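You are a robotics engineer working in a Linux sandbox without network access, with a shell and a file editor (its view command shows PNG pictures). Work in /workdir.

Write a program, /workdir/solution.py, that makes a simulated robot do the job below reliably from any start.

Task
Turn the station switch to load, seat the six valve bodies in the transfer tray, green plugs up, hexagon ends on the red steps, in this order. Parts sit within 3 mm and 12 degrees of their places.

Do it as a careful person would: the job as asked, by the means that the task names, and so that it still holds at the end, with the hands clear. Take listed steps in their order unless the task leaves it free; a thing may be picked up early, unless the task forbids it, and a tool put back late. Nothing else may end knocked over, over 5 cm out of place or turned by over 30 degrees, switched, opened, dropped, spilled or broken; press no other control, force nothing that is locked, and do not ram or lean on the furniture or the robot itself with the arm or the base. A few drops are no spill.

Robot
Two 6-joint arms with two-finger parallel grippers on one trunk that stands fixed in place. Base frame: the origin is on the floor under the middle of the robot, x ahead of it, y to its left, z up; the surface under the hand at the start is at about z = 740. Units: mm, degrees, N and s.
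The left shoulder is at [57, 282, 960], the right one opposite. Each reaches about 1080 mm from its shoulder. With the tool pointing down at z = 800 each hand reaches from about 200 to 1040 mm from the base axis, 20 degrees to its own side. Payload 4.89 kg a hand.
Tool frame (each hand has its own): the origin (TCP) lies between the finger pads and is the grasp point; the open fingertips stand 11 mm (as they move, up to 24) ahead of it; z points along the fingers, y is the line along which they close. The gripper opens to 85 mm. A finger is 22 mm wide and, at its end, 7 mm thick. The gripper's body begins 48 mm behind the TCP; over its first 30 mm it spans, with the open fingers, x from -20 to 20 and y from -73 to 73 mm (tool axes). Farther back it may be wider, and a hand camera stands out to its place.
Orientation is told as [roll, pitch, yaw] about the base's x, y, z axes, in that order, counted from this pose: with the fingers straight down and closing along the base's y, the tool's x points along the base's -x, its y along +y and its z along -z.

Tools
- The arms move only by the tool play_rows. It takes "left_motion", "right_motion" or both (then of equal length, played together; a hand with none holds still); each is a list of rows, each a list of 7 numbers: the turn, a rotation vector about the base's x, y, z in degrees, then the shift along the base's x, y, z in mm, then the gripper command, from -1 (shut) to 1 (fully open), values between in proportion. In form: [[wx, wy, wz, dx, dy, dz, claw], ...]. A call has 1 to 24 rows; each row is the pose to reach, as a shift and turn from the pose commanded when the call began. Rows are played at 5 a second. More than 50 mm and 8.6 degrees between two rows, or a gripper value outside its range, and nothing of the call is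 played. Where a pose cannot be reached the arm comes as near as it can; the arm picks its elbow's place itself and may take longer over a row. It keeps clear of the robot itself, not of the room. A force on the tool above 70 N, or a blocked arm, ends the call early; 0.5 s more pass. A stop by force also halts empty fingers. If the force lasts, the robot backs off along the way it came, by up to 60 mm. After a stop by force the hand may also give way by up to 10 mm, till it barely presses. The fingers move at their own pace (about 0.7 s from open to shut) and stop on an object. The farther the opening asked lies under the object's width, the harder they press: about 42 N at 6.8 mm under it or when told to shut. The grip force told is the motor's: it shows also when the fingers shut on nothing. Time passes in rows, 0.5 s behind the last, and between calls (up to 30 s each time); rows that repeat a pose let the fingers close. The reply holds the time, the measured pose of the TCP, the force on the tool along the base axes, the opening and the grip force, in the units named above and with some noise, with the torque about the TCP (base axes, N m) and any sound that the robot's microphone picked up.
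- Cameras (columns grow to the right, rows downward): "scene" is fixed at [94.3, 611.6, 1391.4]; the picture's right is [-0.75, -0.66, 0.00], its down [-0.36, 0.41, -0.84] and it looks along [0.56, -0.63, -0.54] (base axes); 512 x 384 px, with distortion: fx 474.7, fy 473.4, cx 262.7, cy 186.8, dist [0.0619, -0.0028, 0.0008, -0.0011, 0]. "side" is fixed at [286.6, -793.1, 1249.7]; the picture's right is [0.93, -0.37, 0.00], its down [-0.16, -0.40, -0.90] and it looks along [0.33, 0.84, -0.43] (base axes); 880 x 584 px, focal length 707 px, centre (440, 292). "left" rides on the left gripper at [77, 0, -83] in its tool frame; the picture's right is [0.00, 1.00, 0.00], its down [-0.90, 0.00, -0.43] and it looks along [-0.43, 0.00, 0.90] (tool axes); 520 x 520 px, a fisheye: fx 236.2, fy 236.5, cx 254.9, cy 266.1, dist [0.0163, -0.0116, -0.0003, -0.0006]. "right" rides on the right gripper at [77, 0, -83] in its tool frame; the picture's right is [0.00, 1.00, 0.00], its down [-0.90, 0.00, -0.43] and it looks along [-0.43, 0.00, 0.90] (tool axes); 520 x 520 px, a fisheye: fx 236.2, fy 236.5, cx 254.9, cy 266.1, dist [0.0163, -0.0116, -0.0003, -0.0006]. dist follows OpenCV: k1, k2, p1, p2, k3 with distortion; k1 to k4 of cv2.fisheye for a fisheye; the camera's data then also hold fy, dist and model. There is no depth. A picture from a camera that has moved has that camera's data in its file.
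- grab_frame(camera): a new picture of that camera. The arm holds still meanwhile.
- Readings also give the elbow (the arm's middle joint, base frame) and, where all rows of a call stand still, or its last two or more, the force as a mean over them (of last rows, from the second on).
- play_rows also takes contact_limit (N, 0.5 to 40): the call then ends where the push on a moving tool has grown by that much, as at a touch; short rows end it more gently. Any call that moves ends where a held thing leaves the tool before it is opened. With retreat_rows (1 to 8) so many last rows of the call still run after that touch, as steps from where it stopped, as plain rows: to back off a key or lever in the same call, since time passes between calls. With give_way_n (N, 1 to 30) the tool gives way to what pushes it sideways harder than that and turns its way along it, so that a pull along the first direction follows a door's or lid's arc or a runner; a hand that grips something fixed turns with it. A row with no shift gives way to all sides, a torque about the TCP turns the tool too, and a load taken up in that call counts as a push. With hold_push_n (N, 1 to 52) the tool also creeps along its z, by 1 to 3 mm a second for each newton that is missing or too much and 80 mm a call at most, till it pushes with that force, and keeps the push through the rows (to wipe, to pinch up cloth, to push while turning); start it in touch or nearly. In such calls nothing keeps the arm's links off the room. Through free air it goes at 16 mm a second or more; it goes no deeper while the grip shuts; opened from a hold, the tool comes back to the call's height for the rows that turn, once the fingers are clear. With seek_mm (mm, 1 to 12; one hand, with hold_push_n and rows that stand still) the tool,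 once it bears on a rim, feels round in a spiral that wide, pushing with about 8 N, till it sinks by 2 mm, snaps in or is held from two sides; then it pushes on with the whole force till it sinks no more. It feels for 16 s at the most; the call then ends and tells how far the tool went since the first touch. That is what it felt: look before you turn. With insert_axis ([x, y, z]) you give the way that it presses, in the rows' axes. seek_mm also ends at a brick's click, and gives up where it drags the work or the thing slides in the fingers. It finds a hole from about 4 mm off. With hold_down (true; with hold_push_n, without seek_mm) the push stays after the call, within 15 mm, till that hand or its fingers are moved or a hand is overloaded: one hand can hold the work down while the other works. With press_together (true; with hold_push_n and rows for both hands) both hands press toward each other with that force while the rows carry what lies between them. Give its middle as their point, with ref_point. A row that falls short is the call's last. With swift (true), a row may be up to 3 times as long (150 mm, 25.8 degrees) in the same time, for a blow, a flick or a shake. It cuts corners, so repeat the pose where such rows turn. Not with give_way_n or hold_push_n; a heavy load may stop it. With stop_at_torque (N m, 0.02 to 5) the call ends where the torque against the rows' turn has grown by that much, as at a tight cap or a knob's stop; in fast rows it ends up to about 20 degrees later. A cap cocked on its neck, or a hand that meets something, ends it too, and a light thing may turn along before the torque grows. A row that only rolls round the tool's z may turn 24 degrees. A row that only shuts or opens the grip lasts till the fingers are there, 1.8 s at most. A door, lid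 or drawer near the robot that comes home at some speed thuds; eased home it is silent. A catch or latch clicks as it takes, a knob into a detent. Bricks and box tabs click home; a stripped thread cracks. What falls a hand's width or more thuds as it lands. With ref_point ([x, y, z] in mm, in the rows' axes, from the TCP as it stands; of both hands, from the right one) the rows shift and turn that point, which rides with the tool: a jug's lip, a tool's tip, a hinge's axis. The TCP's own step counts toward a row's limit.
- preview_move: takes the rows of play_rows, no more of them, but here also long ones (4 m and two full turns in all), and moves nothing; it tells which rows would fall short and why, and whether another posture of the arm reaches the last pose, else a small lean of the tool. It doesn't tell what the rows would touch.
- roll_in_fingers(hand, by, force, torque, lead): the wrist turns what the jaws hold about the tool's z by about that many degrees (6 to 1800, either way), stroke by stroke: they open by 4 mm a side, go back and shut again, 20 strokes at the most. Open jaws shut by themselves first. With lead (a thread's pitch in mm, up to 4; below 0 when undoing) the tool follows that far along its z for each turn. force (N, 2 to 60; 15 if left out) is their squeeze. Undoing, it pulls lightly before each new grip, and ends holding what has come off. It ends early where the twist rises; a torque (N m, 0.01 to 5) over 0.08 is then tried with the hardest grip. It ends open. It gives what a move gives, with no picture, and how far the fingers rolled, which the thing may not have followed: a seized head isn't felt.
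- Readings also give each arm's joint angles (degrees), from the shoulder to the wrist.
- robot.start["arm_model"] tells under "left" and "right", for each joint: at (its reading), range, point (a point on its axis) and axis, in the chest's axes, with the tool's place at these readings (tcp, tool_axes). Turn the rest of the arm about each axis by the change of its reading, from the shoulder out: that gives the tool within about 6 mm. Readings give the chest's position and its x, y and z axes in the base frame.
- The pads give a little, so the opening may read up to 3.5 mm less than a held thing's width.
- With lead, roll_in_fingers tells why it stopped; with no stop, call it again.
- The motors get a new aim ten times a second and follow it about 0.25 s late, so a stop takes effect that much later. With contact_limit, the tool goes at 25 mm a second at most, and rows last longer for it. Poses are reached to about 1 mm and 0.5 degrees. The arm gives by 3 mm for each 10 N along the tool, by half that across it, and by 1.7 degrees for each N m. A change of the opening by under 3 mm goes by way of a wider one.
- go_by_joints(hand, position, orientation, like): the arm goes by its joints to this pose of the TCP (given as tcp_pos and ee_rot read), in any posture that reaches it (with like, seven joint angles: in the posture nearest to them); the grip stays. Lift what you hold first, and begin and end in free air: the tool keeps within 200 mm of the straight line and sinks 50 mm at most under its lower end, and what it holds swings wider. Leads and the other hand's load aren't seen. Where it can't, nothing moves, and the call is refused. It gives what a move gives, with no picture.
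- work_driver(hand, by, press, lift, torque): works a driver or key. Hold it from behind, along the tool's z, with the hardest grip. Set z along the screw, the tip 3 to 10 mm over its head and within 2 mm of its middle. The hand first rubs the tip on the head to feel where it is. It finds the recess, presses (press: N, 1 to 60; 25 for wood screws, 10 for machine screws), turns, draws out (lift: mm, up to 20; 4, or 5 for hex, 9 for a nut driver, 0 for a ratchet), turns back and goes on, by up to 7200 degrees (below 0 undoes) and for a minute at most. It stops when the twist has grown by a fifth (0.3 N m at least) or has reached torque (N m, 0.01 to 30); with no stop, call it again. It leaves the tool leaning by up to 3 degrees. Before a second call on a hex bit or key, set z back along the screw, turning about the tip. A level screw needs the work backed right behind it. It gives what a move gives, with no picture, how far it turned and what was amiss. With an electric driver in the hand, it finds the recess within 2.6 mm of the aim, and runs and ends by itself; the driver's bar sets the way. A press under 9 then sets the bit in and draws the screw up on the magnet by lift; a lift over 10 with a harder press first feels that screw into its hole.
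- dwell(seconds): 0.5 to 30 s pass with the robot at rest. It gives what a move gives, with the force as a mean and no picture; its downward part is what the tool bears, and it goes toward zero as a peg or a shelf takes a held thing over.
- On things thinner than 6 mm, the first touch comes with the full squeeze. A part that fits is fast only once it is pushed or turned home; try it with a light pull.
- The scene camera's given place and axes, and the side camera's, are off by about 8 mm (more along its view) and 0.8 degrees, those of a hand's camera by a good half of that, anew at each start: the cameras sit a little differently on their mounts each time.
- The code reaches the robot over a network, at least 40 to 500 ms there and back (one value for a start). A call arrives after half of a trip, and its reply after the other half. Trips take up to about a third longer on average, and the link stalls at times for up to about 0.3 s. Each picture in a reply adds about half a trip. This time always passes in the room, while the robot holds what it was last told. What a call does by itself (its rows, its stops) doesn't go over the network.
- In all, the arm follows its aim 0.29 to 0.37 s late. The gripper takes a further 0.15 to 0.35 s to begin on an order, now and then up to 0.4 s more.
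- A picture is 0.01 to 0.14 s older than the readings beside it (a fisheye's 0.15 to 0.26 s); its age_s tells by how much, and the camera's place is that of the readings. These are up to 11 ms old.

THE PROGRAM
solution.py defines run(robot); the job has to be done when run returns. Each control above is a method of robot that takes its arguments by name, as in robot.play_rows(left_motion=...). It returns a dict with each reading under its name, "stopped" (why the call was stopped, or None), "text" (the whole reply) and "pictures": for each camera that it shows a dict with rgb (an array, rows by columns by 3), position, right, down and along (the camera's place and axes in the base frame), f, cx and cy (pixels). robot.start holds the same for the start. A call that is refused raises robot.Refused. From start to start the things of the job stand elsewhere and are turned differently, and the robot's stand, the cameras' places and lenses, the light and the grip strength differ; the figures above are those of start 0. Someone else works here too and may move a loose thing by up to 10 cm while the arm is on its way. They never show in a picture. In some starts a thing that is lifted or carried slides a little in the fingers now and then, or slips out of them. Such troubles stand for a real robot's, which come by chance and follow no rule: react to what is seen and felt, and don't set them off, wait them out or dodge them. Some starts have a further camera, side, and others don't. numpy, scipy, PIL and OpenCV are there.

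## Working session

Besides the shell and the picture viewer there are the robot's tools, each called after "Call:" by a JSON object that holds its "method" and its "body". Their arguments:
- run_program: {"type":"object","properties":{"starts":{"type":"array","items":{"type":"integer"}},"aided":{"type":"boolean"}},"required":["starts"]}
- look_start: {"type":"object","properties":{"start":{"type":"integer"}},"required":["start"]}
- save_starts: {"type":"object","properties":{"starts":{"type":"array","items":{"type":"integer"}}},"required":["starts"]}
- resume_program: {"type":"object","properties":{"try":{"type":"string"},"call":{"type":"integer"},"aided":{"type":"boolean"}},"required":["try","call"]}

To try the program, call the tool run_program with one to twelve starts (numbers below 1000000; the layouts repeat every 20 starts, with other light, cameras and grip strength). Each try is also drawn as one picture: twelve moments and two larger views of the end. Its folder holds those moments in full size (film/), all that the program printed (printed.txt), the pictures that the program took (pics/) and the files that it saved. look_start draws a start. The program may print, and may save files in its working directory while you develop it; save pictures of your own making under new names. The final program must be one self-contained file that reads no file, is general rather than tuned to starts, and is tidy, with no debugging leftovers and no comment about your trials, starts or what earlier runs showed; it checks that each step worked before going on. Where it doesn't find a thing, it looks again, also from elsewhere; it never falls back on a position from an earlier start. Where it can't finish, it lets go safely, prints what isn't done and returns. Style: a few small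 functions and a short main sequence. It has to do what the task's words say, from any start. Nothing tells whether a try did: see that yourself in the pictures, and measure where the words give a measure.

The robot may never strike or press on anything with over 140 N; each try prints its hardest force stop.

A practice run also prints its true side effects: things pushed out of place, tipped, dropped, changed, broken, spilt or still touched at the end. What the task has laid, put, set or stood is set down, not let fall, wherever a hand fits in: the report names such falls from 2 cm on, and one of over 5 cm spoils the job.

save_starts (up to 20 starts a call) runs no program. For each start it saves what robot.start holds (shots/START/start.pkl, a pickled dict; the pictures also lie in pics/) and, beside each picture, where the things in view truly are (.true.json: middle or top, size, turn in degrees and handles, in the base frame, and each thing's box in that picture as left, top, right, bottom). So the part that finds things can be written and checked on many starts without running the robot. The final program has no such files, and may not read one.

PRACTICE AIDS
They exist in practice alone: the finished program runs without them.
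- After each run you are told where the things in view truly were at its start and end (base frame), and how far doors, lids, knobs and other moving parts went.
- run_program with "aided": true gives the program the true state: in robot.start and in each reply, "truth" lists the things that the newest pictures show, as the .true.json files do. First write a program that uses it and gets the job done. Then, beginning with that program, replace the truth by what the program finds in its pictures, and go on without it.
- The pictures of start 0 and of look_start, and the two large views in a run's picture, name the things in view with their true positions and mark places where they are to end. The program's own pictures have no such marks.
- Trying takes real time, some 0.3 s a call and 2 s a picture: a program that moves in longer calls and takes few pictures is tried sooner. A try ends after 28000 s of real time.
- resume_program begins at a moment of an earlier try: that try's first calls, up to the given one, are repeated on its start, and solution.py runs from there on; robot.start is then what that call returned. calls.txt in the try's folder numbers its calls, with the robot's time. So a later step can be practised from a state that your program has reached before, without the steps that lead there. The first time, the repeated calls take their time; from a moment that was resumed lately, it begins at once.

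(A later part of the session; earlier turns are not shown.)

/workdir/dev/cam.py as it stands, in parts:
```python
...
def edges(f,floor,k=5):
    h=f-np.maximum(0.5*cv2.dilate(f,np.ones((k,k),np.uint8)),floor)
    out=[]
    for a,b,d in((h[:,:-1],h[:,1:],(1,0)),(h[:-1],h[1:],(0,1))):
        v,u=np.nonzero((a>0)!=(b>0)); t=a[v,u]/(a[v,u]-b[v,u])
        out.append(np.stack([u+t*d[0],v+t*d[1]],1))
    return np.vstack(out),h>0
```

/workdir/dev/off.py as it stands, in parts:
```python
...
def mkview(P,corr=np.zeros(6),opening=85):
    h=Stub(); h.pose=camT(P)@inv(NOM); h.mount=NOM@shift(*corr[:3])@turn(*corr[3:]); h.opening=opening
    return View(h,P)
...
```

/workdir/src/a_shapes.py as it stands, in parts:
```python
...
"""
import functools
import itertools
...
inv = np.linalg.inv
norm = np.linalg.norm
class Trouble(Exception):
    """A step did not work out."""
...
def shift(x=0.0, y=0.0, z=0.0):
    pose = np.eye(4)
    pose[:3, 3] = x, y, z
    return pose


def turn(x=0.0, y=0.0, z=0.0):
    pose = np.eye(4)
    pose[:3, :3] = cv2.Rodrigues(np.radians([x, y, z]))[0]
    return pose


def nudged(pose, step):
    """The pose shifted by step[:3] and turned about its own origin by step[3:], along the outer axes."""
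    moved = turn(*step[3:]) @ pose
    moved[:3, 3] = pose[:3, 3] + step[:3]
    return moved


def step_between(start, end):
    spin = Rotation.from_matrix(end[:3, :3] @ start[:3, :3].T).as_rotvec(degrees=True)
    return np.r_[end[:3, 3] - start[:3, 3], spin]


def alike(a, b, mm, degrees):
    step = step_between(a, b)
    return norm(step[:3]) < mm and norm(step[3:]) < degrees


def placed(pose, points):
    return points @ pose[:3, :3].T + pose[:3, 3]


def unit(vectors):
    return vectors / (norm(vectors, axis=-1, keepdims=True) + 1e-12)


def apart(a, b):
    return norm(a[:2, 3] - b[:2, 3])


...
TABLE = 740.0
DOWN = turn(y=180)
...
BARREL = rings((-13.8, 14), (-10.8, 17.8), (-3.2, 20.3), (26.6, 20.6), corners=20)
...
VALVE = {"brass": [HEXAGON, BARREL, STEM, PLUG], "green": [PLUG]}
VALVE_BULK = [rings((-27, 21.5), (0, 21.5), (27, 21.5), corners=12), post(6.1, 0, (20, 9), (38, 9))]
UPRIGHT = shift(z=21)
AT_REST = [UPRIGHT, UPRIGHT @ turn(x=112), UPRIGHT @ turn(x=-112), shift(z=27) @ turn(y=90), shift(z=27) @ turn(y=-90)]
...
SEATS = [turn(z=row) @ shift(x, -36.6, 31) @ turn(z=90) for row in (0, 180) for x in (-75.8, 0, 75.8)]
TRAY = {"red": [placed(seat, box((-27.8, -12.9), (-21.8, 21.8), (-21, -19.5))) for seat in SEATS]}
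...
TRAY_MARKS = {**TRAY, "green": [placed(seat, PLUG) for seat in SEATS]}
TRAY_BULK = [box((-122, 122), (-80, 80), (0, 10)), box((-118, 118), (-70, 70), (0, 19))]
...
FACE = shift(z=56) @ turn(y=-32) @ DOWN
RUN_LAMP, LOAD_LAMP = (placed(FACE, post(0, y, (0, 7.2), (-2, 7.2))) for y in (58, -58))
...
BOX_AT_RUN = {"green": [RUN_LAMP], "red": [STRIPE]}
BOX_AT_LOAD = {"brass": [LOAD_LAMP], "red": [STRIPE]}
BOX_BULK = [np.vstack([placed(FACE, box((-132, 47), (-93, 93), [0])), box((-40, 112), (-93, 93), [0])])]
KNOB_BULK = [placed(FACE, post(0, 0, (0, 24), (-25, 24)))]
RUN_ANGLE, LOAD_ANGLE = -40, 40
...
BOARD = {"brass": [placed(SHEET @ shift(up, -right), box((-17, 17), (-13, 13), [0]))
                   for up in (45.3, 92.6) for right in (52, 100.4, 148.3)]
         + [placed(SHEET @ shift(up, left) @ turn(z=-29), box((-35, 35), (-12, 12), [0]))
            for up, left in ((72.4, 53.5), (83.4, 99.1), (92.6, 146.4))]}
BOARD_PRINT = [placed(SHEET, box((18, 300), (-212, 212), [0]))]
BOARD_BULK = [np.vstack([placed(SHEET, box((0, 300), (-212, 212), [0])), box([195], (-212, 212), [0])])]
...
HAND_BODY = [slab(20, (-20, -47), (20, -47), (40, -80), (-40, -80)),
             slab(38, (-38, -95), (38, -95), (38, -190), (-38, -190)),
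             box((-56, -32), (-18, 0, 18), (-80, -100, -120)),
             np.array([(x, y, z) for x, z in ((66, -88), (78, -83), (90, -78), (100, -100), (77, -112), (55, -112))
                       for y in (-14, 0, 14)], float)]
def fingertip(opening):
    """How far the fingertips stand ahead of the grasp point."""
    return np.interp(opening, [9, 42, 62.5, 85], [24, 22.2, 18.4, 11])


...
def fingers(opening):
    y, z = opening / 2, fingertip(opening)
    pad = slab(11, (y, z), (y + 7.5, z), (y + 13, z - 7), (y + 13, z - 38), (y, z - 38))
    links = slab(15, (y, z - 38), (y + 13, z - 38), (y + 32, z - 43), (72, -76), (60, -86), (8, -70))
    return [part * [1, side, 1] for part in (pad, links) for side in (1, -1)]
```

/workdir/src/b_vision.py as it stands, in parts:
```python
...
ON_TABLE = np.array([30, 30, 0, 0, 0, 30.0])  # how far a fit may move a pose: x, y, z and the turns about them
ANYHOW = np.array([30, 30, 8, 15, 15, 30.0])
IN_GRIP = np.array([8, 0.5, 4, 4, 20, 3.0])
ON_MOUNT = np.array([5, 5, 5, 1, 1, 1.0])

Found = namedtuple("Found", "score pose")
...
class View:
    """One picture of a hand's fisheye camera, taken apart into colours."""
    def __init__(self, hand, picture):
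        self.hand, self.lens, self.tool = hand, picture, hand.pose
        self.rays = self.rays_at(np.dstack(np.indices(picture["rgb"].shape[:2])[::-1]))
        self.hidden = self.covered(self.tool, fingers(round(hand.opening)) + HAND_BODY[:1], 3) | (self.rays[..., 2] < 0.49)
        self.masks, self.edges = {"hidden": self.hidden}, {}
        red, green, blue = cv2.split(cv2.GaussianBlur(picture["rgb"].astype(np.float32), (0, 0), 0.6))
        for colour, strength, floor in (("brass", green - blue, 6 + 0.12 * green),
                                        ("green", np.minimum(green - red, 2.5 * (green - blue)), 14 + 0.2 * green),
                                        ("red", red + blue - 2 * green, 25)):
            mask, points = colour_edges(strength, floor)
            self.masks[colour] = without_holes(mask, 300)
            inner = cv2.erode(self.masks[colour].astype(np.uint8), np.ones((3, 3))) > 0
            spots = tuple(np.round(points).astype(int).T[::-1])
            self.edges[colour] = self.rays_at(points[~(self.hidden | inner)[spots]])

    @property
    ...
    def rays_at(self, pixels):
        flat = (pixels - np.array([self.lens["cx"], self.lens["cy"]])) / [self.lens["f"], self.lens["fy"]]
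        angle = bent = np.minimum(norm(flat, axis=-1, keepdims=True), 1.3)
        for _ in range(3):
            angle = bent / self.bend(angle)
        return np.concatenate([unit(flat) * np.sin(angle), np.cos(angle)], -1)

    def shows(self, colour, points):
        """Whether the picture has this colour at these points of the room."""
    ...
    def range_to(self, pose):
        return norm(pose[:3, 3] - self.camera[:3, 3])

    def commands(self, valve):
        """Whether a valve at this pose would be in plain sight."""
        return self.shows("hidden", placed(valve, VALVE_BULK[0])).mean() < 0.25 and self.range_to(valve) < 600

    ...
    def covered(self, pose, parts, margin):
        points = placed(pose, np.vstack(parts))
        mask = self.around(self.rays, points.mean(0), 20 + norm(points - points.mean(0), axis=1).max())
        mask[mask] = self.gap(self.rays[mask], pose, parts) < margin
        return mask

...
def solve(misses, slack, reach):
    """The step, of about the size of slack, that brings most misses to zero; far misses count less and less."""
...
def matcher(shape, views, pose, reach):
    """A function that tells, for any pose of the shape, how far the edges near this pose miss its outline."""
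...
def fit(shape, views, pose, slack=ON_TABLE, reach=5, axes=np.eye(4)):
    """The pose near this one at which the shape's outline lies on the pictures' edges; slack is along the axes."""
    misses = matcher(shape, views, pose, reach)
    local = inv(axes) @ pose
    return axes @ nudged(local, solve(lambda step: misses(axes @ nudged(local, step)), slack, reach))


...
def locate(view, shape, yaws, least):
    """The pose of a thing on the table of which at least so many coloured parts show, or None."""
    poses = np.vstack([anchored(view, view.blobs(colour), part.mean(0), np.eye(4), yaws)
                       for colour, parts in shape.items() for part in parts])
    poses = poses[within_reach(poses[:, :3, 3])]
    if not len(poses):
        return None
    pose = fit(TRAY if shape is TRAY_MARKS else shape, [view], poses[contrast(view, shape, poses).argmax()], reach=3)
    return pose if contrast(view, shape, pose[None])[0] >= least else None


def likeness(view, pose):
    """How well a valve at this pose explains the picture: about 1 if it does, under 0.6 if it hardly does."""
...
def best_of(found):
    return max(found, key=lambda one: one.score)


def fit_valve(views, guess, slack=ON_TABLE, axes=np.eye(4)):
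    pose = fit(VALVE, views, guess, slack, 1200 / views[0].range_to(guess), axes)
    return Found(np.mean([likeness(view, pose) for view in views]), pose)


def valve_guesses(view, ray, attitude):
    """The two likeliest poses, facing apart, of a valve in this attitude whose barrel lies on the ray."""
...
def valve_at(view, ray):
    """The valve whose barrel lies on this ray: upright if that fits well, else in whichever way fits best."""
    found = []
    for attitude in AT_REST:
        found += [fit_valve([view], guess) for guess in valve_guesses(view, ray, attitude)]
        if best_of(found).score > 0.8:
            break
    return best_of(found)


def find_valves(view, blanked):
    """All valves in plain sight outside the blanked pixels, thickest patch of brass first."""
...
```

```bash
cd /workdir && python3 - <<'E'
import pickle,numpy as np
for s in range(0,20):
    st=pickle.load(open(f'shots/{s}/start.pkl','rb'))
    print(s,st['chest position'],np.array(st['chest axes'])[0],st['left_tcp_pos'],st['right_tcp_pos'],st['left_ee_rot'],st['right_ee_rot'],st['left_width'])
E
python3 - <<'E'
s=open('/workdir/src/b_vision.py').read()
s=s.replace('''            spots = tuple(np.round(points).astype(int).T[::-1])
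            self.edges[colour] = self.rays_at(points[~(self.hidden | inner)[spots]])
''','''            if colour == "red":
                inner |= cv2.dilate(self.masks["brass"].astype(np.uint8), np.ones((5, 5))) > 0
            spots = tuple(np.round(points).astype(int).T[::-1])
            self.edges[colour] = self.rays_at(points[~(self.hidden | inner)[spots]])
''')
s=s.replace('fit(TRAY if shape is TRAY_MARKS else shape, [view],','fit(shape, [view],')
s=s.replace('''ON_MOUNT =''','''NEARLY = np.array([1, 1, 0, 0, 0, 0.5])
ON_MOUNT =''')
s=s.replace('''    found = []
    for attitude in AT_REST:
        found += [fit_valve([view], guess) for guess in valve_guesses(view, ray, attitude)]
        if best_of(found).score > 0.8:
            break
    return best_of(found)
''','''    def best(attitudes):
        return best_of(fit_valve([view], guess) for attitude in attitudes for guess in valve_guesses(view, ray, attitude))

    upright = best(AT_REST[:1])
    return upright if upright.score > 0.72 else best_of([upright, best(AT_REST[1:])])
''')
open('/workdir/src/b_vision.py','w').write(s)
s=open('/workdir/src/a_shapes.py').read()
s=s.replace('''    return [part * [1, side, 1] for part in (pad, links) for side in (1, -1)]
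''','''    return [part * [1, side, 1] for part in (pad, links) for side in (1, -1)]

''').rstrip()+'\n\n\n'
open('/workdir/src/a_shapes.py','w').write(s)
E
cat > src/c_arms.py <<'E'
# ---------------------------------------------------------------- arms

Posture = namedtuple("Posture", "neutral wrist stretch")


class Hand:
    """One arm with its gripper and camera. Moves are steps from the measured pose."""

    def __init__(self, robot, name):
        self.robot, self.name, self.side = robot, name, 1 if name == "left" else -1
        self.shoulder = np.add(robot.start["chest position"], [60, 420 * self.side, 0])
        self.rest = shift(420, 560 * self.side, 1100) @ DOWN
        self.claw, self.load, self.held_width = 1.0, None, 0  # load: the held valve's pose in the tool's frame
        self.read(robot.start)
        lens, camera = robot.start["pictures"][name], np.eye(4)
        camera[:3] = np.c_[lens["right"], lens["down"], lens["along"], lens["position"]]
        self.mount = inv(self.pose) @ camera

    def read(self, reply):
        self.pose = shift(*reply[self.name + "_tcp_pos"]) @ DOWN
        self.pose[:3, :3] = Rotation.from_euler("xyz", reply[self.name + "_ee_rot"], degrees=True).as_matrix() @ DOWN[:3, :3]
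        self.opening = reply[self.name + "_width"]
        if self.load is not None and self.opening < self.held_width - 8:
            self.load = None
            raise Trouble("the valve slipped out of the fingers")
        return reply["stopped"]

    def play(self, steps, **options):
        """Play rows; tells why the arm stopped early, if it did."""
        rows = [[float(value) for value in (*step[3:], *step[:3], self.claw)] for step in steps]
        return self.read(self.robot.play_rows(**{self.name + "_motion": rows}, **options))

    def follow(self, poses):
        for first in range(0, len(poses), 22):
            batch = poses[first:first + 22]
            if self.play([step_between(self.pose, pose) for pose in batch]) or not alike(self.pose, batch[-1], 12, 4):
                self.read(self.robot.dwell(seconds=1))
                raise Trouble("the arm was held up")

    def slide(self, goal, row=25, **options):
        """Shift straight to the goal's place without turning."""
        step = np.r_[goal[:3, 3] - self.pose[:3, 3], 0, 0, 0]
        count = min(1 + int(norm(step) / row), 24)
        return self.play([step * n / count for n in range(1, count + 1)], **options)

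    def feel(self, goal, row=8):
        """Like slide, but slowly, and only until something is touched."""
        return self.slide(goal, row, contact_limit=8)

    def settle(self, goal):
        if not alike(self.pose, goal, np.inf, 0.8):
            self.follow(self.glide(self.pose, goal))
        for _ in range(2):
            if not alike(self.pose, goal, 0.5, np.inf):
                self.slide(goal)

    def grip(self, opening):
        claw = float(np.clip((opening - 42.5) / 43, -1, 1))
        if claw != self.claw:
            self.claw = claw
            self.play([np.zeros(6)])

    def look(self):
        self.read(self.robot.dwell(seconds=0.5))
        return View(self, self.robot.grab_frame(camera=self.name)["pictures"][self.name])

    def posture(self, tool):
        """The tool's pose with the last joint at zero, the three wrist joints, and how far the arm is stretched."""
        axis = unit(tool[:3, 2])
        last = tool[:3, 3] - 242 * axis
        x, y, _ = last - self.shoulder
        pan = np.arctan2(y, x) + self.side * np.arcsin(134 / max(np.hypot(x, y), 150))
        across = np.array([-np.sin(pan), np.cos(pan), 0])
        back = unit(np.cross(across, axis))
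        middle = last + 100 * back
        first = middle + 134 * self.side * across
        neutral = np.eye(4)
        neutral[:3] = np.c_[back, np.cross(axis, back), axis, tool[:3, 3]]
        return Posture(neutral, np.array([last, middle, first]), norm(first - self.shoulder))

    def glide(self, start, goal):
        """Poses a row apart, along a straight line, that keep the last joint within its range."""
        rolls = [roll_of(self.posture(pose), pose) for pose in (start, goal)]

        def at(part):
            return self.posture(start + part * (goal - start)).neutral @ turn(z=np.interp(part, [0, 1], rolls))

        probes = [at(part) for part in np.linspace(0, 1, 9)]
        rows = 8 * max(max(norm(step[:3]) / 40, norm(step[3:]) / 7) for step in map(step_between, probes, probes[1:]))
        return [at(part) for part in np.linspace(0, 1, 2 + int(rows))[1:]]

    def room(self, tool, parts, obstacles, floor=TABLE):
        """The gap between the obstacles and the hand with these fingers and load; negative if out of reach."""
        posture = self.posture(tool)
        if not 250 < posture.stretch < 805 or abs(roll_of(posture, tool)) > 171 or tool[1, 3] * self.side < -380:
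            return -np.inf
        points = np.vstack([posture.wrist, placed(tool, np.vstack(HAND_BODY + parts))]).T
        gaps = np.min([points[2] - floor] + [(faces[:, :3] @ points + faces[:, 3:]).max(0) for faces in obstacles], 0)
        return min(gaps[:3].min() - 65, gaps[3:].min())

    def travel_room(self, tool, obstacles):
        load = [] if self.load is None else [placed(self.load, part) for part in VALVE_BULK]
        return self.room(tool, fingers(round(self.opening)) + load, obstacles, floor=TABLE + 65)


def roll_of(posture, tool):
    """The angle of the last joint."""
    along, across, _ = tool[:3, 0] @ posture.neutral[:3, :3]
    return np.degrees(np.arctan2(across, along))


# ---------------------------------------------------------------- the workplace

def faces_of(pose, parts):
    return [np.unique(ConvexHull(part).equations.round(4), axis=0) @ inv(pose) for part in parts]


class Bench:
    """The two hands, and where things were last seen."""

    def __init__(self, robot):
        self.hands = self.right, self.left = Hand(robot, "right"), Hand(robot, "left")
        self.tray = self.box = self.board = None
        self.loose, self.seated = [], []

    def obstacles(self, without=None):
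        things = [(self.tray, TRAY_BULK), (self.box, BOX_BULK + KNOB_BULK), (self.board, BOARD_BULK)]
        things += [(valve.pose, VALVE_BULK) for valve in self.loose + self.seated if valve.pose is not without]
        return [faces for pose, parts in things if pose is not None for faces in faces_of(pose, parts)]

    def over_tray(self, pose):
        return bool(np.all(abs((inv(self.tray) @ pose)[:2, 3]) < [140, 98]))

    def open_seats(self, without=None):
        """The empty seats; a row that has been begun is filled first."""
        rows = [[self.tray @ seat for seat in row] for row in (SEATS[:3], SEATS[3:])]
        others = [valve.pose for valve in self.loose + self.seated if valve.pose is not without]
        rows = [[seat for seat in row if all(apart(seat, other) > 60 for other in others)] for row in rows]
        return min(rows, key=lambda row: len(row) or 4) if len(rows[0]) != len(rows[1]) else rows[0] + rows[1]

    def free_spots(self, count):
        """Places on the table with room around them, those near the middle first."""
        spots = np.array([(x, y, TABLE) for x in range(420, 800, 40) for y in range(-440, 300, 40)])
        gaps = np.min([((spots + [0, 0, 10]) @ faces[:, :3].T + faces[:, 3]).max(1) for faces in self.obstacles()], 0)
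        costs = norm(spots[:, :2] - [560, -60], axis=1) + 8 * np.maximum(110 - gaps, 0)
        return [shift(*spots[n]) for n in np.argsort(costs)[:count] if gaps[n] > 50]

    def go(self, hand, goal):
        """Move the hand to the goal by the lowest way that is clear of everything."""
        obstacles = self.obstacles()
        margin = min(15, hand.travel_room(goal, obstacles) - 2, max(hand.travel_room(hand.pose, obstacles) - 2, -20))
        for via, height in itertools.product(([], [shift(560, 150 * hand.side, 1070) @ DOWN]), (0, 920, 990, 1070)):
            ends = [shift(z=max(height - pose[2, 3], 0)) @ pose for pose in (hand.pose, goal)]
            stops = [hand.pose, ends[0], *via, ends[1], goal]
            path = [pose for a, b in zip(stops, stops[1:]) if not np.allclose(a, b) for pose in hand.glide(a, b)]
            if all(hand.travel_room(pose, obstacles) > margin for pose in path):
                return hand.follow(path)
        raise Trouble("there is no clear way for the hand")

    def park(self, hand):
        if not alike(hand.pose, hand.rest, 20, 10):
            self.go(hand, hand.rest)

    def travel(self, hand, goal):
        self.park(self.left if hand is self.right else self.right)
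        self.go(hand, goal)

    def look_at(self, hand, place, bearing):
        """A picture of a place from above, turned by the bearing, and as steep and near as the arm can come."""
        hand.grip(85)
        obstacles = self.obstacles()
        x, y, _ = place[:3, 3] - hand.shoulder
        outward = shift(*place[:2, 3], TABLE) @ turn(z=np.degrees(np.arctan2(y, x)))
        for tilt, distance in sorted(itertools.product(range(0, 50, 8), (150, 190, 230, 300)), key=lambda c: 3 * c[0] + c[1]):
            tool = outward @ turn(y=-tilt) @ turn(z=bearing) @ DOWN @ shift(-50, 0, -distance)
            if hand.travel_room(tool, obstacles) > 15:
                self.travel(hand, tool)
                return hand.look()
        raise Trouble("a place cannot be looked at from close by")

    def overviews(self, hand):
        """Pictures of the table from one high place after another."""
        hand.grip(85)
        for x, y, tilt in ((620, 170, 10), (740, 350, 15), (720, 0, 20), (520, 380, 0), (520, 0, 0), (640, -200, 15)):
            self.travel(hand, shift(x, y * hand.side, 1070) @ turn(y=-tilt) @ DOWN)
            yield hand.look()


E
cat > src/d_job.py <<'E'
# ---------------------------------------------------------------- finding things

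def find_tray(view, least=2.5):
    tray = locate(view, TRAY_MARKS, range(0, 180, 4), least)
    return None if tray is None else fit(TRAY, [view], tray, NEARLY, reach=2)


def find_box(view, shape):
    return locate(view, shape, range(-30, 31, 3), 1.3)


def find_station(bench, hand):
    """Find the tray, the switch box and the instruction board; returns the pictures."""
    views = []
    for view in bench.overviews(hand):
        views.append(view)
        sightings = [find_tray(view, 3.5), find_box(view, BOX_AT_RUN), locate(view, BOARD, range(-30, 31, 3), 5.5)]
        if sightings[1] is None:
            sightings[1] = find_box(view, BOX_AT_LOAD)
        known = [old if new is None else new for old, new in zip((bench.tray, bench.box, bench.board), sightings)]
        bench.tray, bench.box, bench.board = known
        if all(pose is not None for pose in known):
            return views
    raise Trouble("the tray, the switch box or the instruction board was not found")


def tray_view(bench, hand, along, bearing):
    """A close picture of the tray, which is searched for if it is gone from its place."""
    for _ in range(3):
        view = bench.look_at(hand, bench.tray @ shift(x=along), bearing)
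        tray = find_tray(view)
        if tray is None:
            tray = next((tray for tray in map(find_tray, bench.overviews(hand)) if tray is not None), bench.tray)
        elif apart(tray, bench.tray) < 30:
            bench.tray = min(tray, tray @ turn(z=180), key=lambda pose: norm(step_between(bench.tray, pose)))
            return view
        bench.tray = tray
    raise Trouble("the tray was not found")


def calibrate(bench, hand):
    """Find how the camera really sits on the hand: so that the tray stands in one place in four pictures."""
    given = hand.mount
    for _ in range(3):
        matchers = []
        for along, bearing in ((0, 100), (60, 0), (-60, 0), (0, -100)):
            view = tray_view(bench, hand, along, bearing)
            matchers.append(matcher(TRAY, [view], bench.tray, 2))

        def misses(step):
            hand.mount = given @ nudged(np.eye(4), step[6:])
            return [match(nudged(bench.tray, step[:6])) for match in matchers]

        step = solve(lambda step: np.concatenate(misses(step)), np.r_[ON_TABLE, ON_MOUNT], 15)
        if all(np.median(abs(miss)) < 0.5 for miss in misses(step)):
            bench.tray = nudged(bench.tray, step[:6])
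            return
        hand.mount = given
    raise Trouble("the pictures of the tray do not agree")


def take_stock(bench, view):
    """Bring the list of loose valves up to date with a picture."""
    known = []
    for valve in bench.loose:
        if not view.commands(valve.pose):
            known.append(valve)
        elif view.range_to(valve.pose) < 240:
            known += [seen for seen in [fit_valve([view], valve.pose)] if seen.score > 0.7]
        elif likeness(view, valve.pose) > 0.4:
            known.append(valve)
    blanked = view.covered(bench.board, BOARD_PRINT, 2) | view.covered(bench.box, [LOAD_LAMP], 6)
    for valve in known + bench.seated:
        blanked |= view.covered(valve.pose, VALVE["brass"], 2)
    if view.hand.load is not None:
        blanked |= view.covered(view.tool @ view.hand.load, VALVE["brass"], 25)
    for valve in find_valves(view, blanked):
        if valve.score > 0.3 and all(apart(valve.pose, other.pose) > 35 for other in known + bench.seated):
            known.append(valve)
    bench.loose = known


def check_tray(bench, hand):
    """See which valves sit properly in the tray."""
    views = [tray_view(bench, hand, 0, bearing) for bearing in (-60, 60)]
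    bench.seated = []
    for seat in (bench.tray @ seat for seat in SEATS):
        if all(view.shows("brass", placed(seat, 0.5 * BARREL)).mean() > 0.7 for view in views):
            valve = fit_valve(views, seat, ANYHOW)
            if valve.score > 0.7 and alike(valve.pose, seat, 3, 8):
                bench.seated.append(valve)
    bench.loose = [valve for valve in bench.loose if not bench.over_tray(valve.pose)]
    take_stock(bench, views[-1])


def survey(bench, hand):
    """Check the tray, then look over the table until all valves are accounted for."""
    check_tray(bench, hand)
    overviews = bench.overviews(bench.right)
    while len(bench.loose + bench.seated) != len(SEATS) and (view := next(overviews, None)):
        take_stock(bench, view)


# ---------------------------------------------------------------- planning

Grasp = namedtuple("Grasp", "effort width pose")  # pose: the tool's, in the valve's frame
Move = namedtuple("Move", "hand valve grasp target")

SPREAD = 14  # how much wider than the valve the fingers open
ABOVE = shift(z=85)


def side_grasp(pitch, flip, depth):
    pose = shift(x=5) @ turn(y=pitch) @ turn(z=flip) @ DOWN @ shift(z=depth - fingertip(42))
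    return Grasp(abs(pitch) / 12 - depth / 8, 42, pose)


def end_grasp(roll, flip):
    return Grasp(4 + abs(roll) / 20, 54, turn(x=roll) @ turn(z=90 + flip) @ DOWN @ shift(z=7 - fingertip(54)))


GRASPS = ([side_grasp(sign * pitch, flip, depth) for sign in (1, -1) for flip in (0, 180)
           for pitch, depth in ((0, 7.5), (14, 5), (28, 2.8), (20, 9), (33, 9), (45, 9), (90, 9)) if pitch or sign > 0]
          + [end_grasp(sign * roll, flip) for sign in (1, -1) for flip in (0, 180)
             for roll in (0, 18, 35, 50, 62, 90, 112) if roll or sign > 0])


def working_room(hand, valve, grasp, obstacles):
    """The gap around a hand that comes down to a valve at this pose and opens or shuts."""
    tool = valve @ grasp.pose
    if tool[2, 2] > -0.4 or abs(tool[2, 1]) > 0.4 or hand.room(ABOVE @ tool, [], []) < 0:
        return -np.inf
    return hand.room(tool, fingers(grasp.width) + fingers(grasp.width + SPREAD), obstacles)


def resting_places(bench, spots, attitudes):
    return [spot @ turn(z=yaw) @ attitude
            for spot in bench.free_spots(spots) for attitude in attitudes for yaw in range(0, 360, 30)]


def plan(bench):
    """The easiest next move: straight into a seat if possible, else by way of one or two stops on the table."""
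    places = {1: resting_places(bench, 8, [UPRIGHT]), 2: resting_places(bench, 2, AT_REST)}

    def first_move(valves, stops):
        picks = []
        for valve in valves:
            obstacles = bench.obstacles(without=valve)
            for hand, grasp in itertools.product(bench.hands, GRASPS):
                room = working_room(hand, valve, grasp, obstacles)
                if room > 3:
                    cost = grasp.effort + max(10 - room, 0) / 2 + (hand is bench.left)
                    picks.append((cost, hand, valve, grasp, obstacles))
        for _, hand, valve, grasp, obstacles in sorted(picks, key=lambda pick: pick[0]):
            for n, target in enumerate(places[stops] if stops else bench.open_seats(without=valve)):
                if working_room(hand, target, grasp, obstacles) > 3 and (not stops or leads_on(stops, n)):
                    return Move(hand, valve, grasp, target)
        return None

    @functools.cache
    def leads_on(stops, n):
        return first_move([places[stops][n]], stops - 1) is not None

    loose = [valve.pose for valve in bench.loose]
    for valves, stops in itertools.product(([pose for pose in loose if bench.over_tray(pose)], loose), range(3)):
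        if move := first_move(valves, stops):
            return move
    raise Trouble("no loose valve can be gripped" if loose else "no more valves were found")


# ---------------------------------------------------------------- the job

def turn_switch(bench, hand):
    """Turn the knob until the LOAD lamp is lit and the RUN lamp is dark."""
    for _ in range(4):
        hand.grip(85)
        bench.travel(hand, bench.box @ FACE @ shift(x=-50, z=-130))
        view = hand.look()
        at_run, at_load = find_box(view, BOX_AT_RUN), find_box(view, BOX_AT_LOAD)
        if at_load is not None and at_run is None:
            return
        if at_run is not None:
            bench.box = at_run
        knob = bench.box @ FACE @ shift(z=-35)
        hand.grip(55)
        hand.follow(hand.glide(hand.pose, knob @ turn(z=RUN_ANGLE) @ shift(z=-40)))
        hand.settle(knob @ turn(z=RUN_ANGLE) @ shift(z=-40))
        if not hand.feel(knob):
            hand.grip(4)
            if hand.opening > 6:
                turns = [step_between(hand.pose, hand.pose @ turn(z=angle)) for angle in np.linspace(5, LOAD_ANGLE - RUN_ANGLE, 16)]
                hand.play(turns)
            hand.grip(55)
        hand.slide(knob @ shift(z=-90))
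    raise Trouble("the switch could not be turned to LOAD")


def pick_up(bench, hand, expected, grasp):
    """Look again from just above, come down by feel, grip, check the width, and lift."""
    hand.grip(grasp.width + SPREAD)
    bench.travel(hand, ABOVE @ expected @ grasp.pose)
    take_stock(bench, hand.look())
    valve = next((valve for valve in bench.loose if alike(valve.pose, expected, 15, 20)), None)
    if valve is None or working_room(hand, valve.pose, grasp, bench.obstacles(without=valve.pose)) < 2:
        raise Trouble("things do not lie as they did")
    tool = valve.pose @ grasp.pose
    hand.settle(shift(z=70) @ tool)
    if hand.feel(shift(z=8) @ tool) or hand.feel(tool, 3):
        raise Trouble("something is in the way of the fingers")
    hand.grip(0)
    bench.loose = [other for other in bench.loose if other is not valve]
    if abs(hand.opening - grasp.width) > 3:
        hand.grip(grasp.width + SPREAD)
        raise Trouble("the fingers did not close on the valve as they should")
    hand.load, hand.held_width = inv(hand.pose) @ valve.pose, grasp.width
    hand.slide(ABOVE @ tool)


def grasp_seen(hand, view):
    """How the valve sits in the fingers now."""
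    expected = hand.pose @ hand.load
    valve = best_of(fit_valve([view], hand.pose @ shift(x, 0, z) @ hand.load, IN_GRIP, hand.pose) for x, z in ((0, 0),))
    hand.load = inv(hand.pose) @ valve.pose
    return Grasp(0, hand.held_width, inv(hand.load))


def set_down(bench, hand, target):
    """Carry the valve to a seat or a place on the table, lower it until it rests there, and let go."""
    in_tray = bench.over_tray(target)
    over = ABOVE @ target @ inv(hand.load)
    before = shift(*(-45 * unit(over[:3, 0] * [1, 1, 0]))) @ over
    bench.travel(hand, before if hand.travel_room(before, bench.obstacles()) > 10 else over)
    view = hand.look()
    grasp = grasp_seen(hand, view)
    if in_tray:
        tray = find_tray(view, 1.5)
        if tray is None:
            raise Trouble("the tray is gone from its place")
        bench.tray = tray
        target = next((tray @ seat for seat in SEATS if alike(tray @ seat, target, 15, 10)), None)
    if target is None or working_room(hand, target, grasp, bench.obstacles()) < 0:
        raise Trouble("the valve cannot be put where it was meant to go")
    hand.settle(ABOVE @ target @ grasp.pose)
    if hand.feel(shift(z=18) @ target @ grasp.pose):
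        raise Trouble("something is in the way of the valve")
    grasp = grasp_seen(hand, hand.look())
    hand.settle(shift(z=18) @ target @ grasp.pose)
    touched = hand.feel(shift(z=-6) @ target @ grasp.pose, 2)
    valve = hand.pose @ hand.load
    if not touched or valve[2, 3] - target[2, 3] > 2.5:
        raise Trouble("the valve did not come to rest where it should")
    hand.load = None
    hand.grip(grasp.width + SPREAD)
    (bench.seated if in_tray else bench.loose).append(Found(1, valve))
    hand.slide(ABOVE @ hand.pose)


def back_off(hand):
    """Rise clear of everything that stands on the table."""
    if (missing := 20 - hand.travel_room(hand.pose, [])) > 0:
        hand.slide(shift(z=min(missing, 90)) @ hand.pose)


def deliver(bench, hand, target):
    """Set the held valve down; where that fails, try any open seat, and after that a free place on the table."""
    for attempt in range(5):
        try:
            return set_down(bench, hand, target)
        except Trouble as trouble:
            if hand.load is None:
                raise
            print("Trying again:", trouble)
            back_off(hand)
        grasp, obstacles = Grasp(0, hand.held_width, inv(hand.load)), bench.obstacles()
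        targets = (bench.open_seats() if attempt < 2 else []) + resting_places(bench, 8, AT_REST)
        target = next((place for place in targets if working_room(hand, place, grasp, obstacles) > 1), target)
    raise Trouble("the valve could not be set down")


def load_tray(bench):
    hand = bench.right
    for _ in range(30):
        survey(bench, hand)
        if len(bench.seated) == len(SEATS):
            return
        hand, valve, grasp, target = plan(bench)
        try:
            pick_up(bench, hand, valve, grasp)
            deliver(bench, hand, target)
        except Trouble as trouble:
            if hand.load is not None:
                raise
            print("Looking again:", trouble)
            back_off(hand)
    raise Trouble("too many attempts failed")


def leave(bench):
    """Put down whatever is held, and move both hands out of the way."""
    for hand in bench.hands:
        with contextlib.suppress(Trouble, hand.robot.Refused):
            if hand.load is not None:
                hand.feel(shift(z=TABLE - hand.pose[2, 3]) @ hand.pose)
                hand.load = None
                hand.grip(hand.held_width + SPREAD)
            back_off(hand)
            bench.park(hand)


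def run(robot):
    bench = Bench(robot)
    try:
        views = find_station(bench, bench.left)
        calibrate(bench, bench.left)
        bench.board = fit(BOARD, views, bench.board)
        turn_switch(bench, bench.left)
        calibrate(bench, bench.right)
        load_tray(bench)
        print("Done: the switch is at LOAD and all six valves are seated.")
    except (Trouble, robot.Refused) as trouble:
        print(f"Not done: {trouble}; {len(bench.seated)} of {len(SEATS)} valves are seated.")
    leave(bench)
E
sed -i 's/^import functools$/import contextlib\nimport functools/' src/a_shapes.py
cat src/*.py > solution.py; python3 -c "import solution" && wc -l solution.py
```

```text
0 [0.2, 0.0, 960.0] [1. 0. 0.] [572.9, 275.2, 1119.7] [530.6, -181.1, 1154.5] [0.0, 0.0, 0.0] [0.0, 0.0, 0.0] 85.0
1 [0.1, 0.2, 960.1] [1.e+00 4.e-04 0.e+00] [549.9, 108.2, 1053.1] [590.0, -340.8, 1093.9] [0.0, 0.0, 0.1] [0.0, 0.0, 0.0] 85.1
2 [0.3, 0.2, 959.9] [1. 0. 0.] [618.8, 378.1, 1100.1] [540.1, -150.7, 1047.4] [0.0, 0.0, 0.0] [0.0, 0.0, 0.0] 85.0
3 [0.1, 0.0, 959.9] [1. 0. 0.] [495.2, 263.1, 1110.5] [539.3, -265.0, 1100.3] [0.0, 0.0, 0.0] [0.0, 0.0, 0.0] 85.0
4 [0.0, 0.0, 960.0] [1. 0. 0.] [593.4, 163.5, 1072.9] [504.3, -245.3, 1095.8] [0.0, 0.0, 0.0] [0.0, 0.0, 0.0] 85.1
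5 [0.2, 0.1, 960.0] [1. 0. 0.] [512.1, 227.6, 1068.5] [586.2, -167.1, 1081.7] [0.0, 0.0, 0.0] [0.0, 0.0, 0.0] 85.1
6 [-0.0, 0.3, 960.0] [1. 0. 0.] [659.9, 246.2, 1045.1] [571.1, -223.9, 1080.3] [0.0, 0.0, 0.0] [0.0, 0.0, 0.0] 85.5
7 [0.1, -0.1, 960.0] [1. 0. 0.] [524.0, 199.3, 1045.4] [502.6, -248.2, 1136.5] [0.0, 0.0, 0.0] [0.0, 0.0, 0.0] 85.0
8 [-0.0, 0.1, 959.9] [1. 0. 0.] [532.2, 175.6, 1125.5] [625.9, -341.0, 1143.4] [0.0, 0.0, 0.0] [0.0, 0.0, 0.0] 85.3
9 [-0.0, -0.1, 960.0] [1. 0. 0.] [602.6, 240.0, 1133.8] [540.3, -150.2, 1074.8] [0.0, 0.0, 0.0] [0.0, 0.0, 0.0] 85.1
10 [-0.2, 0.0, 960.1] [1. 0. 0.] [688.3, 302.6, 1045.4] [507.2, -238.3, 1137.7] [0.0, 0.0, 0.0] [0.0, 0.0, 0.0] 85.3
11 [0.1, -0.1, 960.1] [1. 0. 0.] [505.6, 241.7, 1129.3] [535.0, -167.1, 1137.2] [0.0, 0.0, 0.0] [0.0, 0.0, 0.0] 85.6
12 [-0.0, 0.0, 960.0] [1.e+00 4.e-04 0.e+00] [526.3, 193.2, 1109.2] [600.7, -325.3, 1126.0] [0.0, 0.0, 0.0] [0.0, 0.0, 0.0] 85.2
13 [0.1, 0.1, 960.0] [1. 0. 0.] [485.8, 280.0, 1131.5] [574.9, -177.3, 1140.7] [0.0, 0.0, 0.0] [0.0, 0.0, 0.0] 85.4
14 [-0.1, -0.1, 960.1] [1. 0. 0.] [509.8, 233.2, 1118.0] [527.8, -188.6, 1134.5] [0.0, 0.0, 0.0] [0.0, 0.0, 0.0] 85.3
15 [-0.1, 0.0, 960.1] [1. 0. 0.] [569.1, 316.1, 1058.2] [533.6, -171.7, 1124.3] [0.0, 0.0, 0.0] [0.0, 0.0, 0.0] 85.2
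16 [0.1, -0.0, 960.0] [1.e+00 4.e-04 0.e+00] [607.5, 178.9, 1052.9] [632.1, -336.1, 1116.9] [0.0, 0.0, 0.0] [0.0, 0.0, 0.0] 85.2
17 [0.0, 0.1, 960.0] [1. 0. 0.] [497.4, 258.8, 1122.5] [536.7, -162.1, 1104.3] [0.0, 0.0, 0.0] [0.0, 0.0, 0.0] 85.2
18 [-0.0, -0.0, 959.9] [1. 0. 0.] [481.1, 355.0, 1050.6] [408.0, -559.2, 1137.6] [0.0, 0.0, 0.0] [0.0, 0.0, 0.0] 85.2
19 [-0.2, 0.1, 960.1] [1. 0. 0.] [671.7, 264.5, 1049.7] [508.6, -235.3, 1106.9] [0.0, 0.0, 0.0] [0.0, 0.0, 0.0] 85.2
916 solution.py
```

```bash
cd /workdir && cat > dev/t4.py <<'E'
exec(open('dev/off.py').read())
class FakeRobot: pass
def mkbench(s):
    st=pickle.load(open(f'shots/{s}/start.pkl','rb')); th=things(s)
    r=FakeRobot(); r.start=st; b=Bench(r)
    v=mkview(st['pictures']['right']); b.board=locate(v,BOARD,range(-30,31,3),0)
    tt=[t for t in th if 'tray' in t['name']][0]; sw=[t for t in th if 'switch' in t['name']][0]
    b.tray=shift(*tt['centre'][:2],740)@turn(z=tt['yaw']); b.box=shift(*sw['pivot'][:2],740)
    b.loose=[Found(1,shift(*t['centre'][:2],761)@turn(z=t['yaw'])) for t in th if 'valve' in t['name']]
    return b
if __name__=='__main__' and len(sys.argv)<2:
  for s in range(20):
    b=mkbench(s); o=f'{s} n={len(b.loose)} '; t0=time.time()
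    for h in b.hands: h.pose=h.rest; h.follow=lambda path,h=h:(setattr(h,'pose',path[-1] if path else h.pose),L.append(len(path)))
    L=[]
    try:
        for k in range(14):
            if not b.loose: break
            m=plan(b); h=m.hand
            gi=[i for i,g in enumerate(GRASPS) if g is m.grasp][0]
            room=working_room(h,m.valve,m.grasp,b.obstacles(m.valve))
            tilt=np.degrees(np.arccos(-m.grasp.pose[2,2]))
            o+=f" | {h.name[0]}{'E' if m.grasp.width>50 else 's'}{tilt:.0f} r{room:.0f} {'S' if b.over_tray(m.target) else 'table'}"
            h.opening=m.grasp.width+SPREAD; b.travel(h,ABOVE@m.valve@m.grasp.pose)
            b.loose=[v for v in b.loose if v.pose is not m.valve]; h.load=inv(m.grasp.pose); h.opening=m.grasp.width
            b.travel(h,ABOVE@m.target@m.grasp.pose); h.load=None
            (b.seated if b.over_tray(m.target) else b.loose).append(Found(1,m.target))
    except Trouble as e: o+=f' TROUBLE {e}'
    print(o,f'{time.time()-t0:.0f}s',max(L))
E
python3 dev/t4.py
```

```text
0 n=6  | rs0 r14 S | rs0 r14 S | rs0 r14 S | rs0 r14 S | rs0 r14 S | rs0 r14 S 2s 36
1 n=6  | rs0 r14 S | rs0 r11 S | rs0 r14 S | rs0 r14 S | rs0 r14 S | rs0 r14 S 2s 30
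2 n=6  | rs0 r14 S | rs0 r14 S | rs0 r14 S | ls0 r14 S | rs14 r13 S | rE18 r11 table | ls0 r14 S 2s 29
3 n=6  | rs0 r14 S | rs0 r14 S | rs0 r14 S | rs0 r14 S | rs0 r14 S | rs0 r14 S 2s 34
4 n=6  | rs0 r14 S | rs0 r14 S | rs0 r14 S | rs0 r14 S | rs0 r14 S | rs0 r14 S 2s 30
5 n=6  | rs0 r14 S | rs0 r14 S | rs0 r14 S | rs0 r14 S | rs0 r14 S | rs14 r12 S 2s 23
6 n=6  | rs0 r14 S | rs0 r14 S | rs0 r14 S | rs0 r14 S | rs0 r14 S | rs14 r13 S 2s 38
7 n=6  | rs0 r14 S | rs0 r14 S | rs0 r14 S | rs0 r14 S | rs0 r14 S | rs0 r14 S 2s 34
8 n=6  | rs0 r14 S | rs0 r14 S | rs0 r14 S | rs0 r14 S | rs0 r14 S | rs28 r13 S 2s 31
9 n=6  | rs0 r14 S | rs0 r14 S | rs0 r14 S | rs0 r14 S | rs0 r14 S | rs0 r14 S 2s 34
10 n=6  | rs0 r14 S | rs0 r14 S | rs0 r14 S | rs0 r14 S | rs0 r14 S | rs14 r13 S 2s 30
11 n=6  | rs0 r14 S | rs0 r14 S | rs0 r14 S | rs0 r14 S | rs0 r14 S | rs0 r14 S 3s 28
12 n=6  | rs0 r14 S | rs0 r14 S | rs0 r14 S | rs0 r14 S | rs0 r14 S | rs0 r14 S 2s 33
13 n=6  | rs0 r14 S | rs0 r14 S | ls0 r14 S | rs0 r14 S | ls0 r14 S | rs0 r14 table | ls0 r14 S 2s 33
14 n=6  | rs0 r14 S | rs0 r14 S | ls0 r14 S | rs0 r14 S | rs0 r14 S | rs0 r14 S 2s 23
15 n=6  | rs0 r14 S | rs0 r14 S | rs0 r14 S | rs0 r14 S | rs0 r8 S | rs0 r7 S 2s 32
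16 n=6  | rs0 r14 S | rs0 r14 S | rs0 r14 S | rs0 r14 S | rs0 r14 S | rs14 r13 S 2s 42
17 n=6  | rs0 r14 S | rs0 r14 S | rs0 r14 S | rs0 r14 S | rs0 r14 S | rs0 r14 S 2s 42
18 n=6  | rs0 r14 S | rs0 r14 S | rs0 r14 S | rs0 r14 S | rs0 r14 S | rs14 r13 S 3s 29
19 n=6  | rs0 r14 S | rs0 r14 S | ls28 r13 S | rs0 r14 S | rs0 r14 S | rs0 r14 table | ls14 r13 S 3s 44
```

```bash
cd /workdir && cat > dev/log.py <<'E'


# ================= development logging
import pickle, time, traceback
np.set_printoptions(precision=1, suppress=True, linewidth=200)
LOG = dict(n=0, calls=0, t=0, truth=None, views=[], bench=None)
def _yaw(T): return np.degrees(np.arctan2(T[1, 0], T[0, 0]))
def _fmt(T): return f"({T[0,3]:.1f},{T[1,3]:.1f},{T[2,3]:.1f} y{_yaw(T):.1f} t{np.degrees(np.arccos(np.clip(abs(T[2,2]),0,1))) if T[2,2]<-.45 and 0 else np.degrees(np.arccos(np.clip(T[2,2],-1,1))):.1f})"
def _tv(T):
    if not LOG['truth']: return ''
    c = placed(T, np.array([0, 0, 8.5])); V = [t for t in LOG['truth'] if 'valve' in t['name']]
    if not V: return ''
    t = min(V, key=lambda t: norm(c - t['centre']))
    return f" err{c - t['centre']} dy{(_yaw(T) - t['yaw'] + 180) % 360 - 180:.1f} tt{t['tilt']}"
def say(*a): print(f"[{LOG['t']:.0f}s c{LOG['calls']} p{LOG['n']}]", *a, flush=True)
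class Spy:
    def __init__(s, r): s.r = r; s.start = r.start; s.Refused = r.Refused
    def __getattr__(s, k):
        def f(**kw):
            r = getattr(s.r, k)(**kw); LOG['calls'] += 1; LOG['t'] = r.get('time', LOG['t'])
            if k == 'grab_frame': LOG['truth'] = r.get('truth')
            heard = [l for l in r['text'].split('\n') if 'heard' in l]
            if r.get('stopped') or heard or 'contact_limit' in kw:
                h = 'left' if 'left_motion' in kw else 'right'
                say('   ', k, 'feel' if 'contact_limit' in kw else '', (r.get('stopped') or '')[:110], heard or '', r[h + '_tcp_pos'], 'F', r[h + '_ft_force'], 'w', r[h + '_width'], r[h + '_grip_force'])
            return r
        return f
_look = Hand.look
def look(self):
    v = _look(self); b = LOG['bench']
    LOG['views'].append(dict(hand=self.name, pose=self.pose, mount=self.mount, opening=self.opening, load=self.load, call=LOG['calls'], truth=LOG['truth'],
        lens={k: x for k, x in v.lens.items() if k != 'rgb'}, png=cv2.imencode('.png', v.lens['rgb'])[1], tray=b.tray, box=b.box, board=b.board,
        loose=[tuple(x) for x in b.loose], seated=[tuple(x) for x in b.seated]))
    LOG['n'] += 1
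    return v
Hand.look = look
_binit = Bench.__init__
def binit(self, r): _binit(self, r); LOG['bench'] = self
Bench.__init__ = binit
def wrapf(name, after):
    f = globals().get(name)
    if f is None: return
    def g(*a, **k):
        t0 = time.process_time(); old = [getattr(x, 'load', None) for x in a]
        try: r = f(*a, **k)
        except Trouble as e:
            say(name, 'TROUBLE', e); raise
        s = after(r, a, old)
        if s is not None: say(name, s, f'cpu {time.process_time() - t0:.1f}')
        return r
    globals()[name] = g
def _tray():
    b = LOG['bench']; t = [t for t in LOG['truth'] or [] if 'tray' in t['name']]
    return _fmt(b.tray) + (f" true {t[0]['centre'][:2]} {t[0]['yaw']}" if t else '')
_lst = lambda L: ' '.join(f'{v.score:.2f}{_fmt(v.pose)}{_tv(v.pose)}' for v in L)
wrapf('find_station', lambda r, a, o: f"tray {_tray()} box {_fmt(a[0].box)} board {_fmt(a[0].board)}")
wrapf('calibrate', lambda r, a, o: f"{a[1].name} mount {a[1].mount[:3,3]} tray {_tray()}")
wrapf('turn_switch', lambda r, a, o: f"box {_fmt(a[0].box)}")
wrapf('take_stock', lambda r, a, o: _lst(a[0].loose))
wrapf('check_tray', lambda r, a, o: f"tray {_tray()} seated " + ' '.join(f"{v.score:.2f}{min((step_between(s, inv(a[0].tray) @ v.pose) for s in SEATS), key=norm)}" for v in a[0].seated))
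wrapf('plan', lambda r, a, o: f"{r.hand.name} valve {_fmt(r.valve)} grasp w{r.grasp.width} tilt{np.degrees(np.arccos(np.clip(-r.grasp.pose[2,2],-1,1))):.0f} -> {_fmt(r.target)}")
wrapf('pick_up', lambda r, a, o: f"width {a[1].opening}")
wrapf('grasp_seen', lambda r, a, o: f"change {step_between(o[0], a[0].load)} like {likeness(a[1], a[0].pose @ a[0].load):.2f}{_tv(a[0].pose @ a[0].load)}")
wrapf('set_down', lambda r, a, o: f"tray {_tray()}")
wrapf('inspect', lambda r, a, o: _lst(a[0].loose))
_run = run
def run(robot):
    try: _run(Spy(robot))
    except Exception: traceback.print_exc(); raise
    finally:
        say('end cpu', round(time.process_time())); pickle.dump(LOG['views'], open('views.pkl', 'wb'))
E
cat > mk.sh <<'E'
#!/bin/sh
cd /workdir; if [ "$1" = final ]; then cat src/*.py > solution.py; else cat src/*.py dev/log.py > solution.py; fi; python3 -c "import solution" && wc -l solution.py
E
chmod +x mk.sh; ./mk.sh; df -h /workdir | tail -1
```

```text
987 solution.py
/dev/vda        252G  1.7G   80G   3% /
```

Call:
{"method": "run_program", "body": {"starts": [0], "aided": true}}

```text
start 0: the program ran to its end; ended at 557 s after 314 calls; force stops 0; side effects: none; picture: runs/006_start0/film.png
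truly, at the start (base frame, mm): station switch middle [638.0, 335.0, 806.0], turned to -40.0 degrees (shut -40.0, open 40.0); transfer tray middle [593.0, 106.0, 751.0], turned -30.0 degrees; plugged valve body middle [773.0, -222.0, 769.0], turned -136.0 degrees; plugged valve body middle [751.0, -134.0, 769.0], turned 3.0 degrees; plugged valve body middle [469.0, -311.0, 769.0], turned -158.0 degrees; plugged valve body middle [731.0, -307.0, 769.0], turned 25.0 degrees; plugged valve body middle [562.0, -243.0, 769.0], turned 117.0 degrees; plugged valve body middle [446.0, -72.0, 769.0], turned -99.0 degrees
truly, at the end (base frame, mm): station switch middle [638.0, 335.0, 806.0], turned to 40.0 degrees (shut -40.0, open 40.0); transfer tray middle [593.0, 106.0, 751.0], turned -30.0 degrees; plugged valve body middle [640.0, 36.0, 779.0], turned 60.0 degrees; plugged valve body middle [575.0, 74.0, 779.0], turned 60.0 degrees; plugged valve body middle [676.0, 101.0, 779.0], turned -120.0 degrees; plugged valve body middle [612.0, 138.0, 779.0], turned -120.0 degrees; plugged valve body middle [509.0, 111.0, 779.0], turned 60.0 degrees; plugged valve body middle [545.0, 176.0, 779.0], turned -121.0 degrees
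truly, parts that move: station switch turns from -40 (shut) to 40 (open) degrees: -40 at the start, -40 to 40 on the way, 40 at the end
 tt0 cpu 0.2
[470s c267 p47] check_tray tray (592.9,105.4,740.0 y149.7 t0.0) true [593.0, 106.0] -30.0 seated 0.82[-0.1 -1.5 -1.6  0.5  0.1 -0.2] 0.73[ 0.6 -0.5 -1.9  0.   1.6 -0.4] 0.87[-0.7  0.6 -1.5 -0.3  1.2 -0. ] 0.86[-0.1 -0.9 -1.1 -0.4 -0.2 -0.3] cpu 2.4
[470s c267 p47] plan right valve (702.7,-216.0,761.0 y-125.5 t0.0) grasp w42 tilt0 -> (639.9,35.6,771.0 y59.7 t0.0) cpu 0.4
[483s c272 p48] take_stock 0.81(703.0,-217.1,761.0 y-126.1 t0.0) err[ 1.  -0.1  0.5] dy-0.1 tt0 0.74(679.4,102.1,761.0 y-118.6 t0.0) err[ 3.4  1.1 -9.5] dy1.4 tt0 cpu 0.1
[490s c276 p48]     play_rows feel   [700.8, -220.7, 783.1] F [0.2, 0.2, -0.1] w 56.4 0.0
[491s c277 p48]     play_rows feel   [700.1, -221.5, 775.6] F [-0.8, 0.1, 0.4] w 56.4 0.0
[495s c279 p48] pick_up width 42.1 cpu 0.4
[504s c283 p49] grasp_seen change [-0.4  1.   1.1 -0.1 -0.6  0.8] like 0.77 err[-0.7  0.4 -1.6] dy-1.1 tt1 cpu 0.2
[511s c287 p49]     play_rows feel   [643.9, 37.5, 804.3] F [0.0, -0.8, -2.2] w 42.1 41.7
[512s c289 p50] grasp_seen change [ 0.5 -0.1  0.1  0.1  0.8 -0.3] like 0.69 err[-0.3 -0.1 -1.1] dy-0.6 tt0 cpu 0.1
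[518s c293 p50]     play_rows feel stopped in row 9 (right hand): the force on the tool changed by as much as was asked; the commanded pose now l  [642.6, 40.3, 795.4] F [-0.4, 0.1, -2.8] w 42.1 40.9
[518s c293 p50] set_down TROUBLE the valve did not come to rest where it should
Trying again: the valve did not come to rest where it should
[522s c297 p51] grasp_seen change [-0.8  0.1  0.1 -0.2 -1.  -0. ] like 0.77 err[-0.5  0.6 -1.8] dy-0.2 tt1 cpu 0.1
[529s c300 p51]     play_rows feel   [641.4, 40.2, 805.2] F [-0.8, -0.5, -2.9] w 42.1 41.9
[530s c302 p52] grasp_seen change [ 0.9 -0.2 -0.1  0.3  1.1 -0.4] like 0.70 err[-0.6 -0.6 -1.1] dy0.3 tt1 cpu 0.1
[535s c304 p52]     play_rows feel stopped in row 12 (right hand): the force on the tool changed by as much as was asked; the commanded pose now   [642.3, 40.0, 785.7] F [-0.1, 0.1, -2.8] w 42.1 41.5
[538s c306 p52] set_down tray (592.6,105.9,740.0 y149.9 t0.0) true [593.0, 106.0] -30.0 cpu 1.2
[550s c313 p54] take_stock  cpu 0.1
[550s c313 p54] check_tray tray (592.5,105.9,740.0 y150.4 t0.0) true [593.0, 106.0] -30.0 seated 0.85[ 0.9 -0.3 -2.   0.6 -1.  -0.4] 0.82[-0.9 -1.4 -1.7  0.3 -0.1 -0.7] 0.74[-0.3 -1.  -1.6  0.3  1.6 -1. ] 0.87[-0.8 -0.  -1.2 -0.3  1.1 -0.7] 0.87[-0.3 -0.7 -0.9 -0.4 -0.1 -0.9] 0.86[ 0.9  0.7 -0.7 -0.5 -0.5 -0.8] cpu 2.4
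Done: the switch is at LOAD and all six valves are seated.
[557s c314 p54] end cpu 50
```

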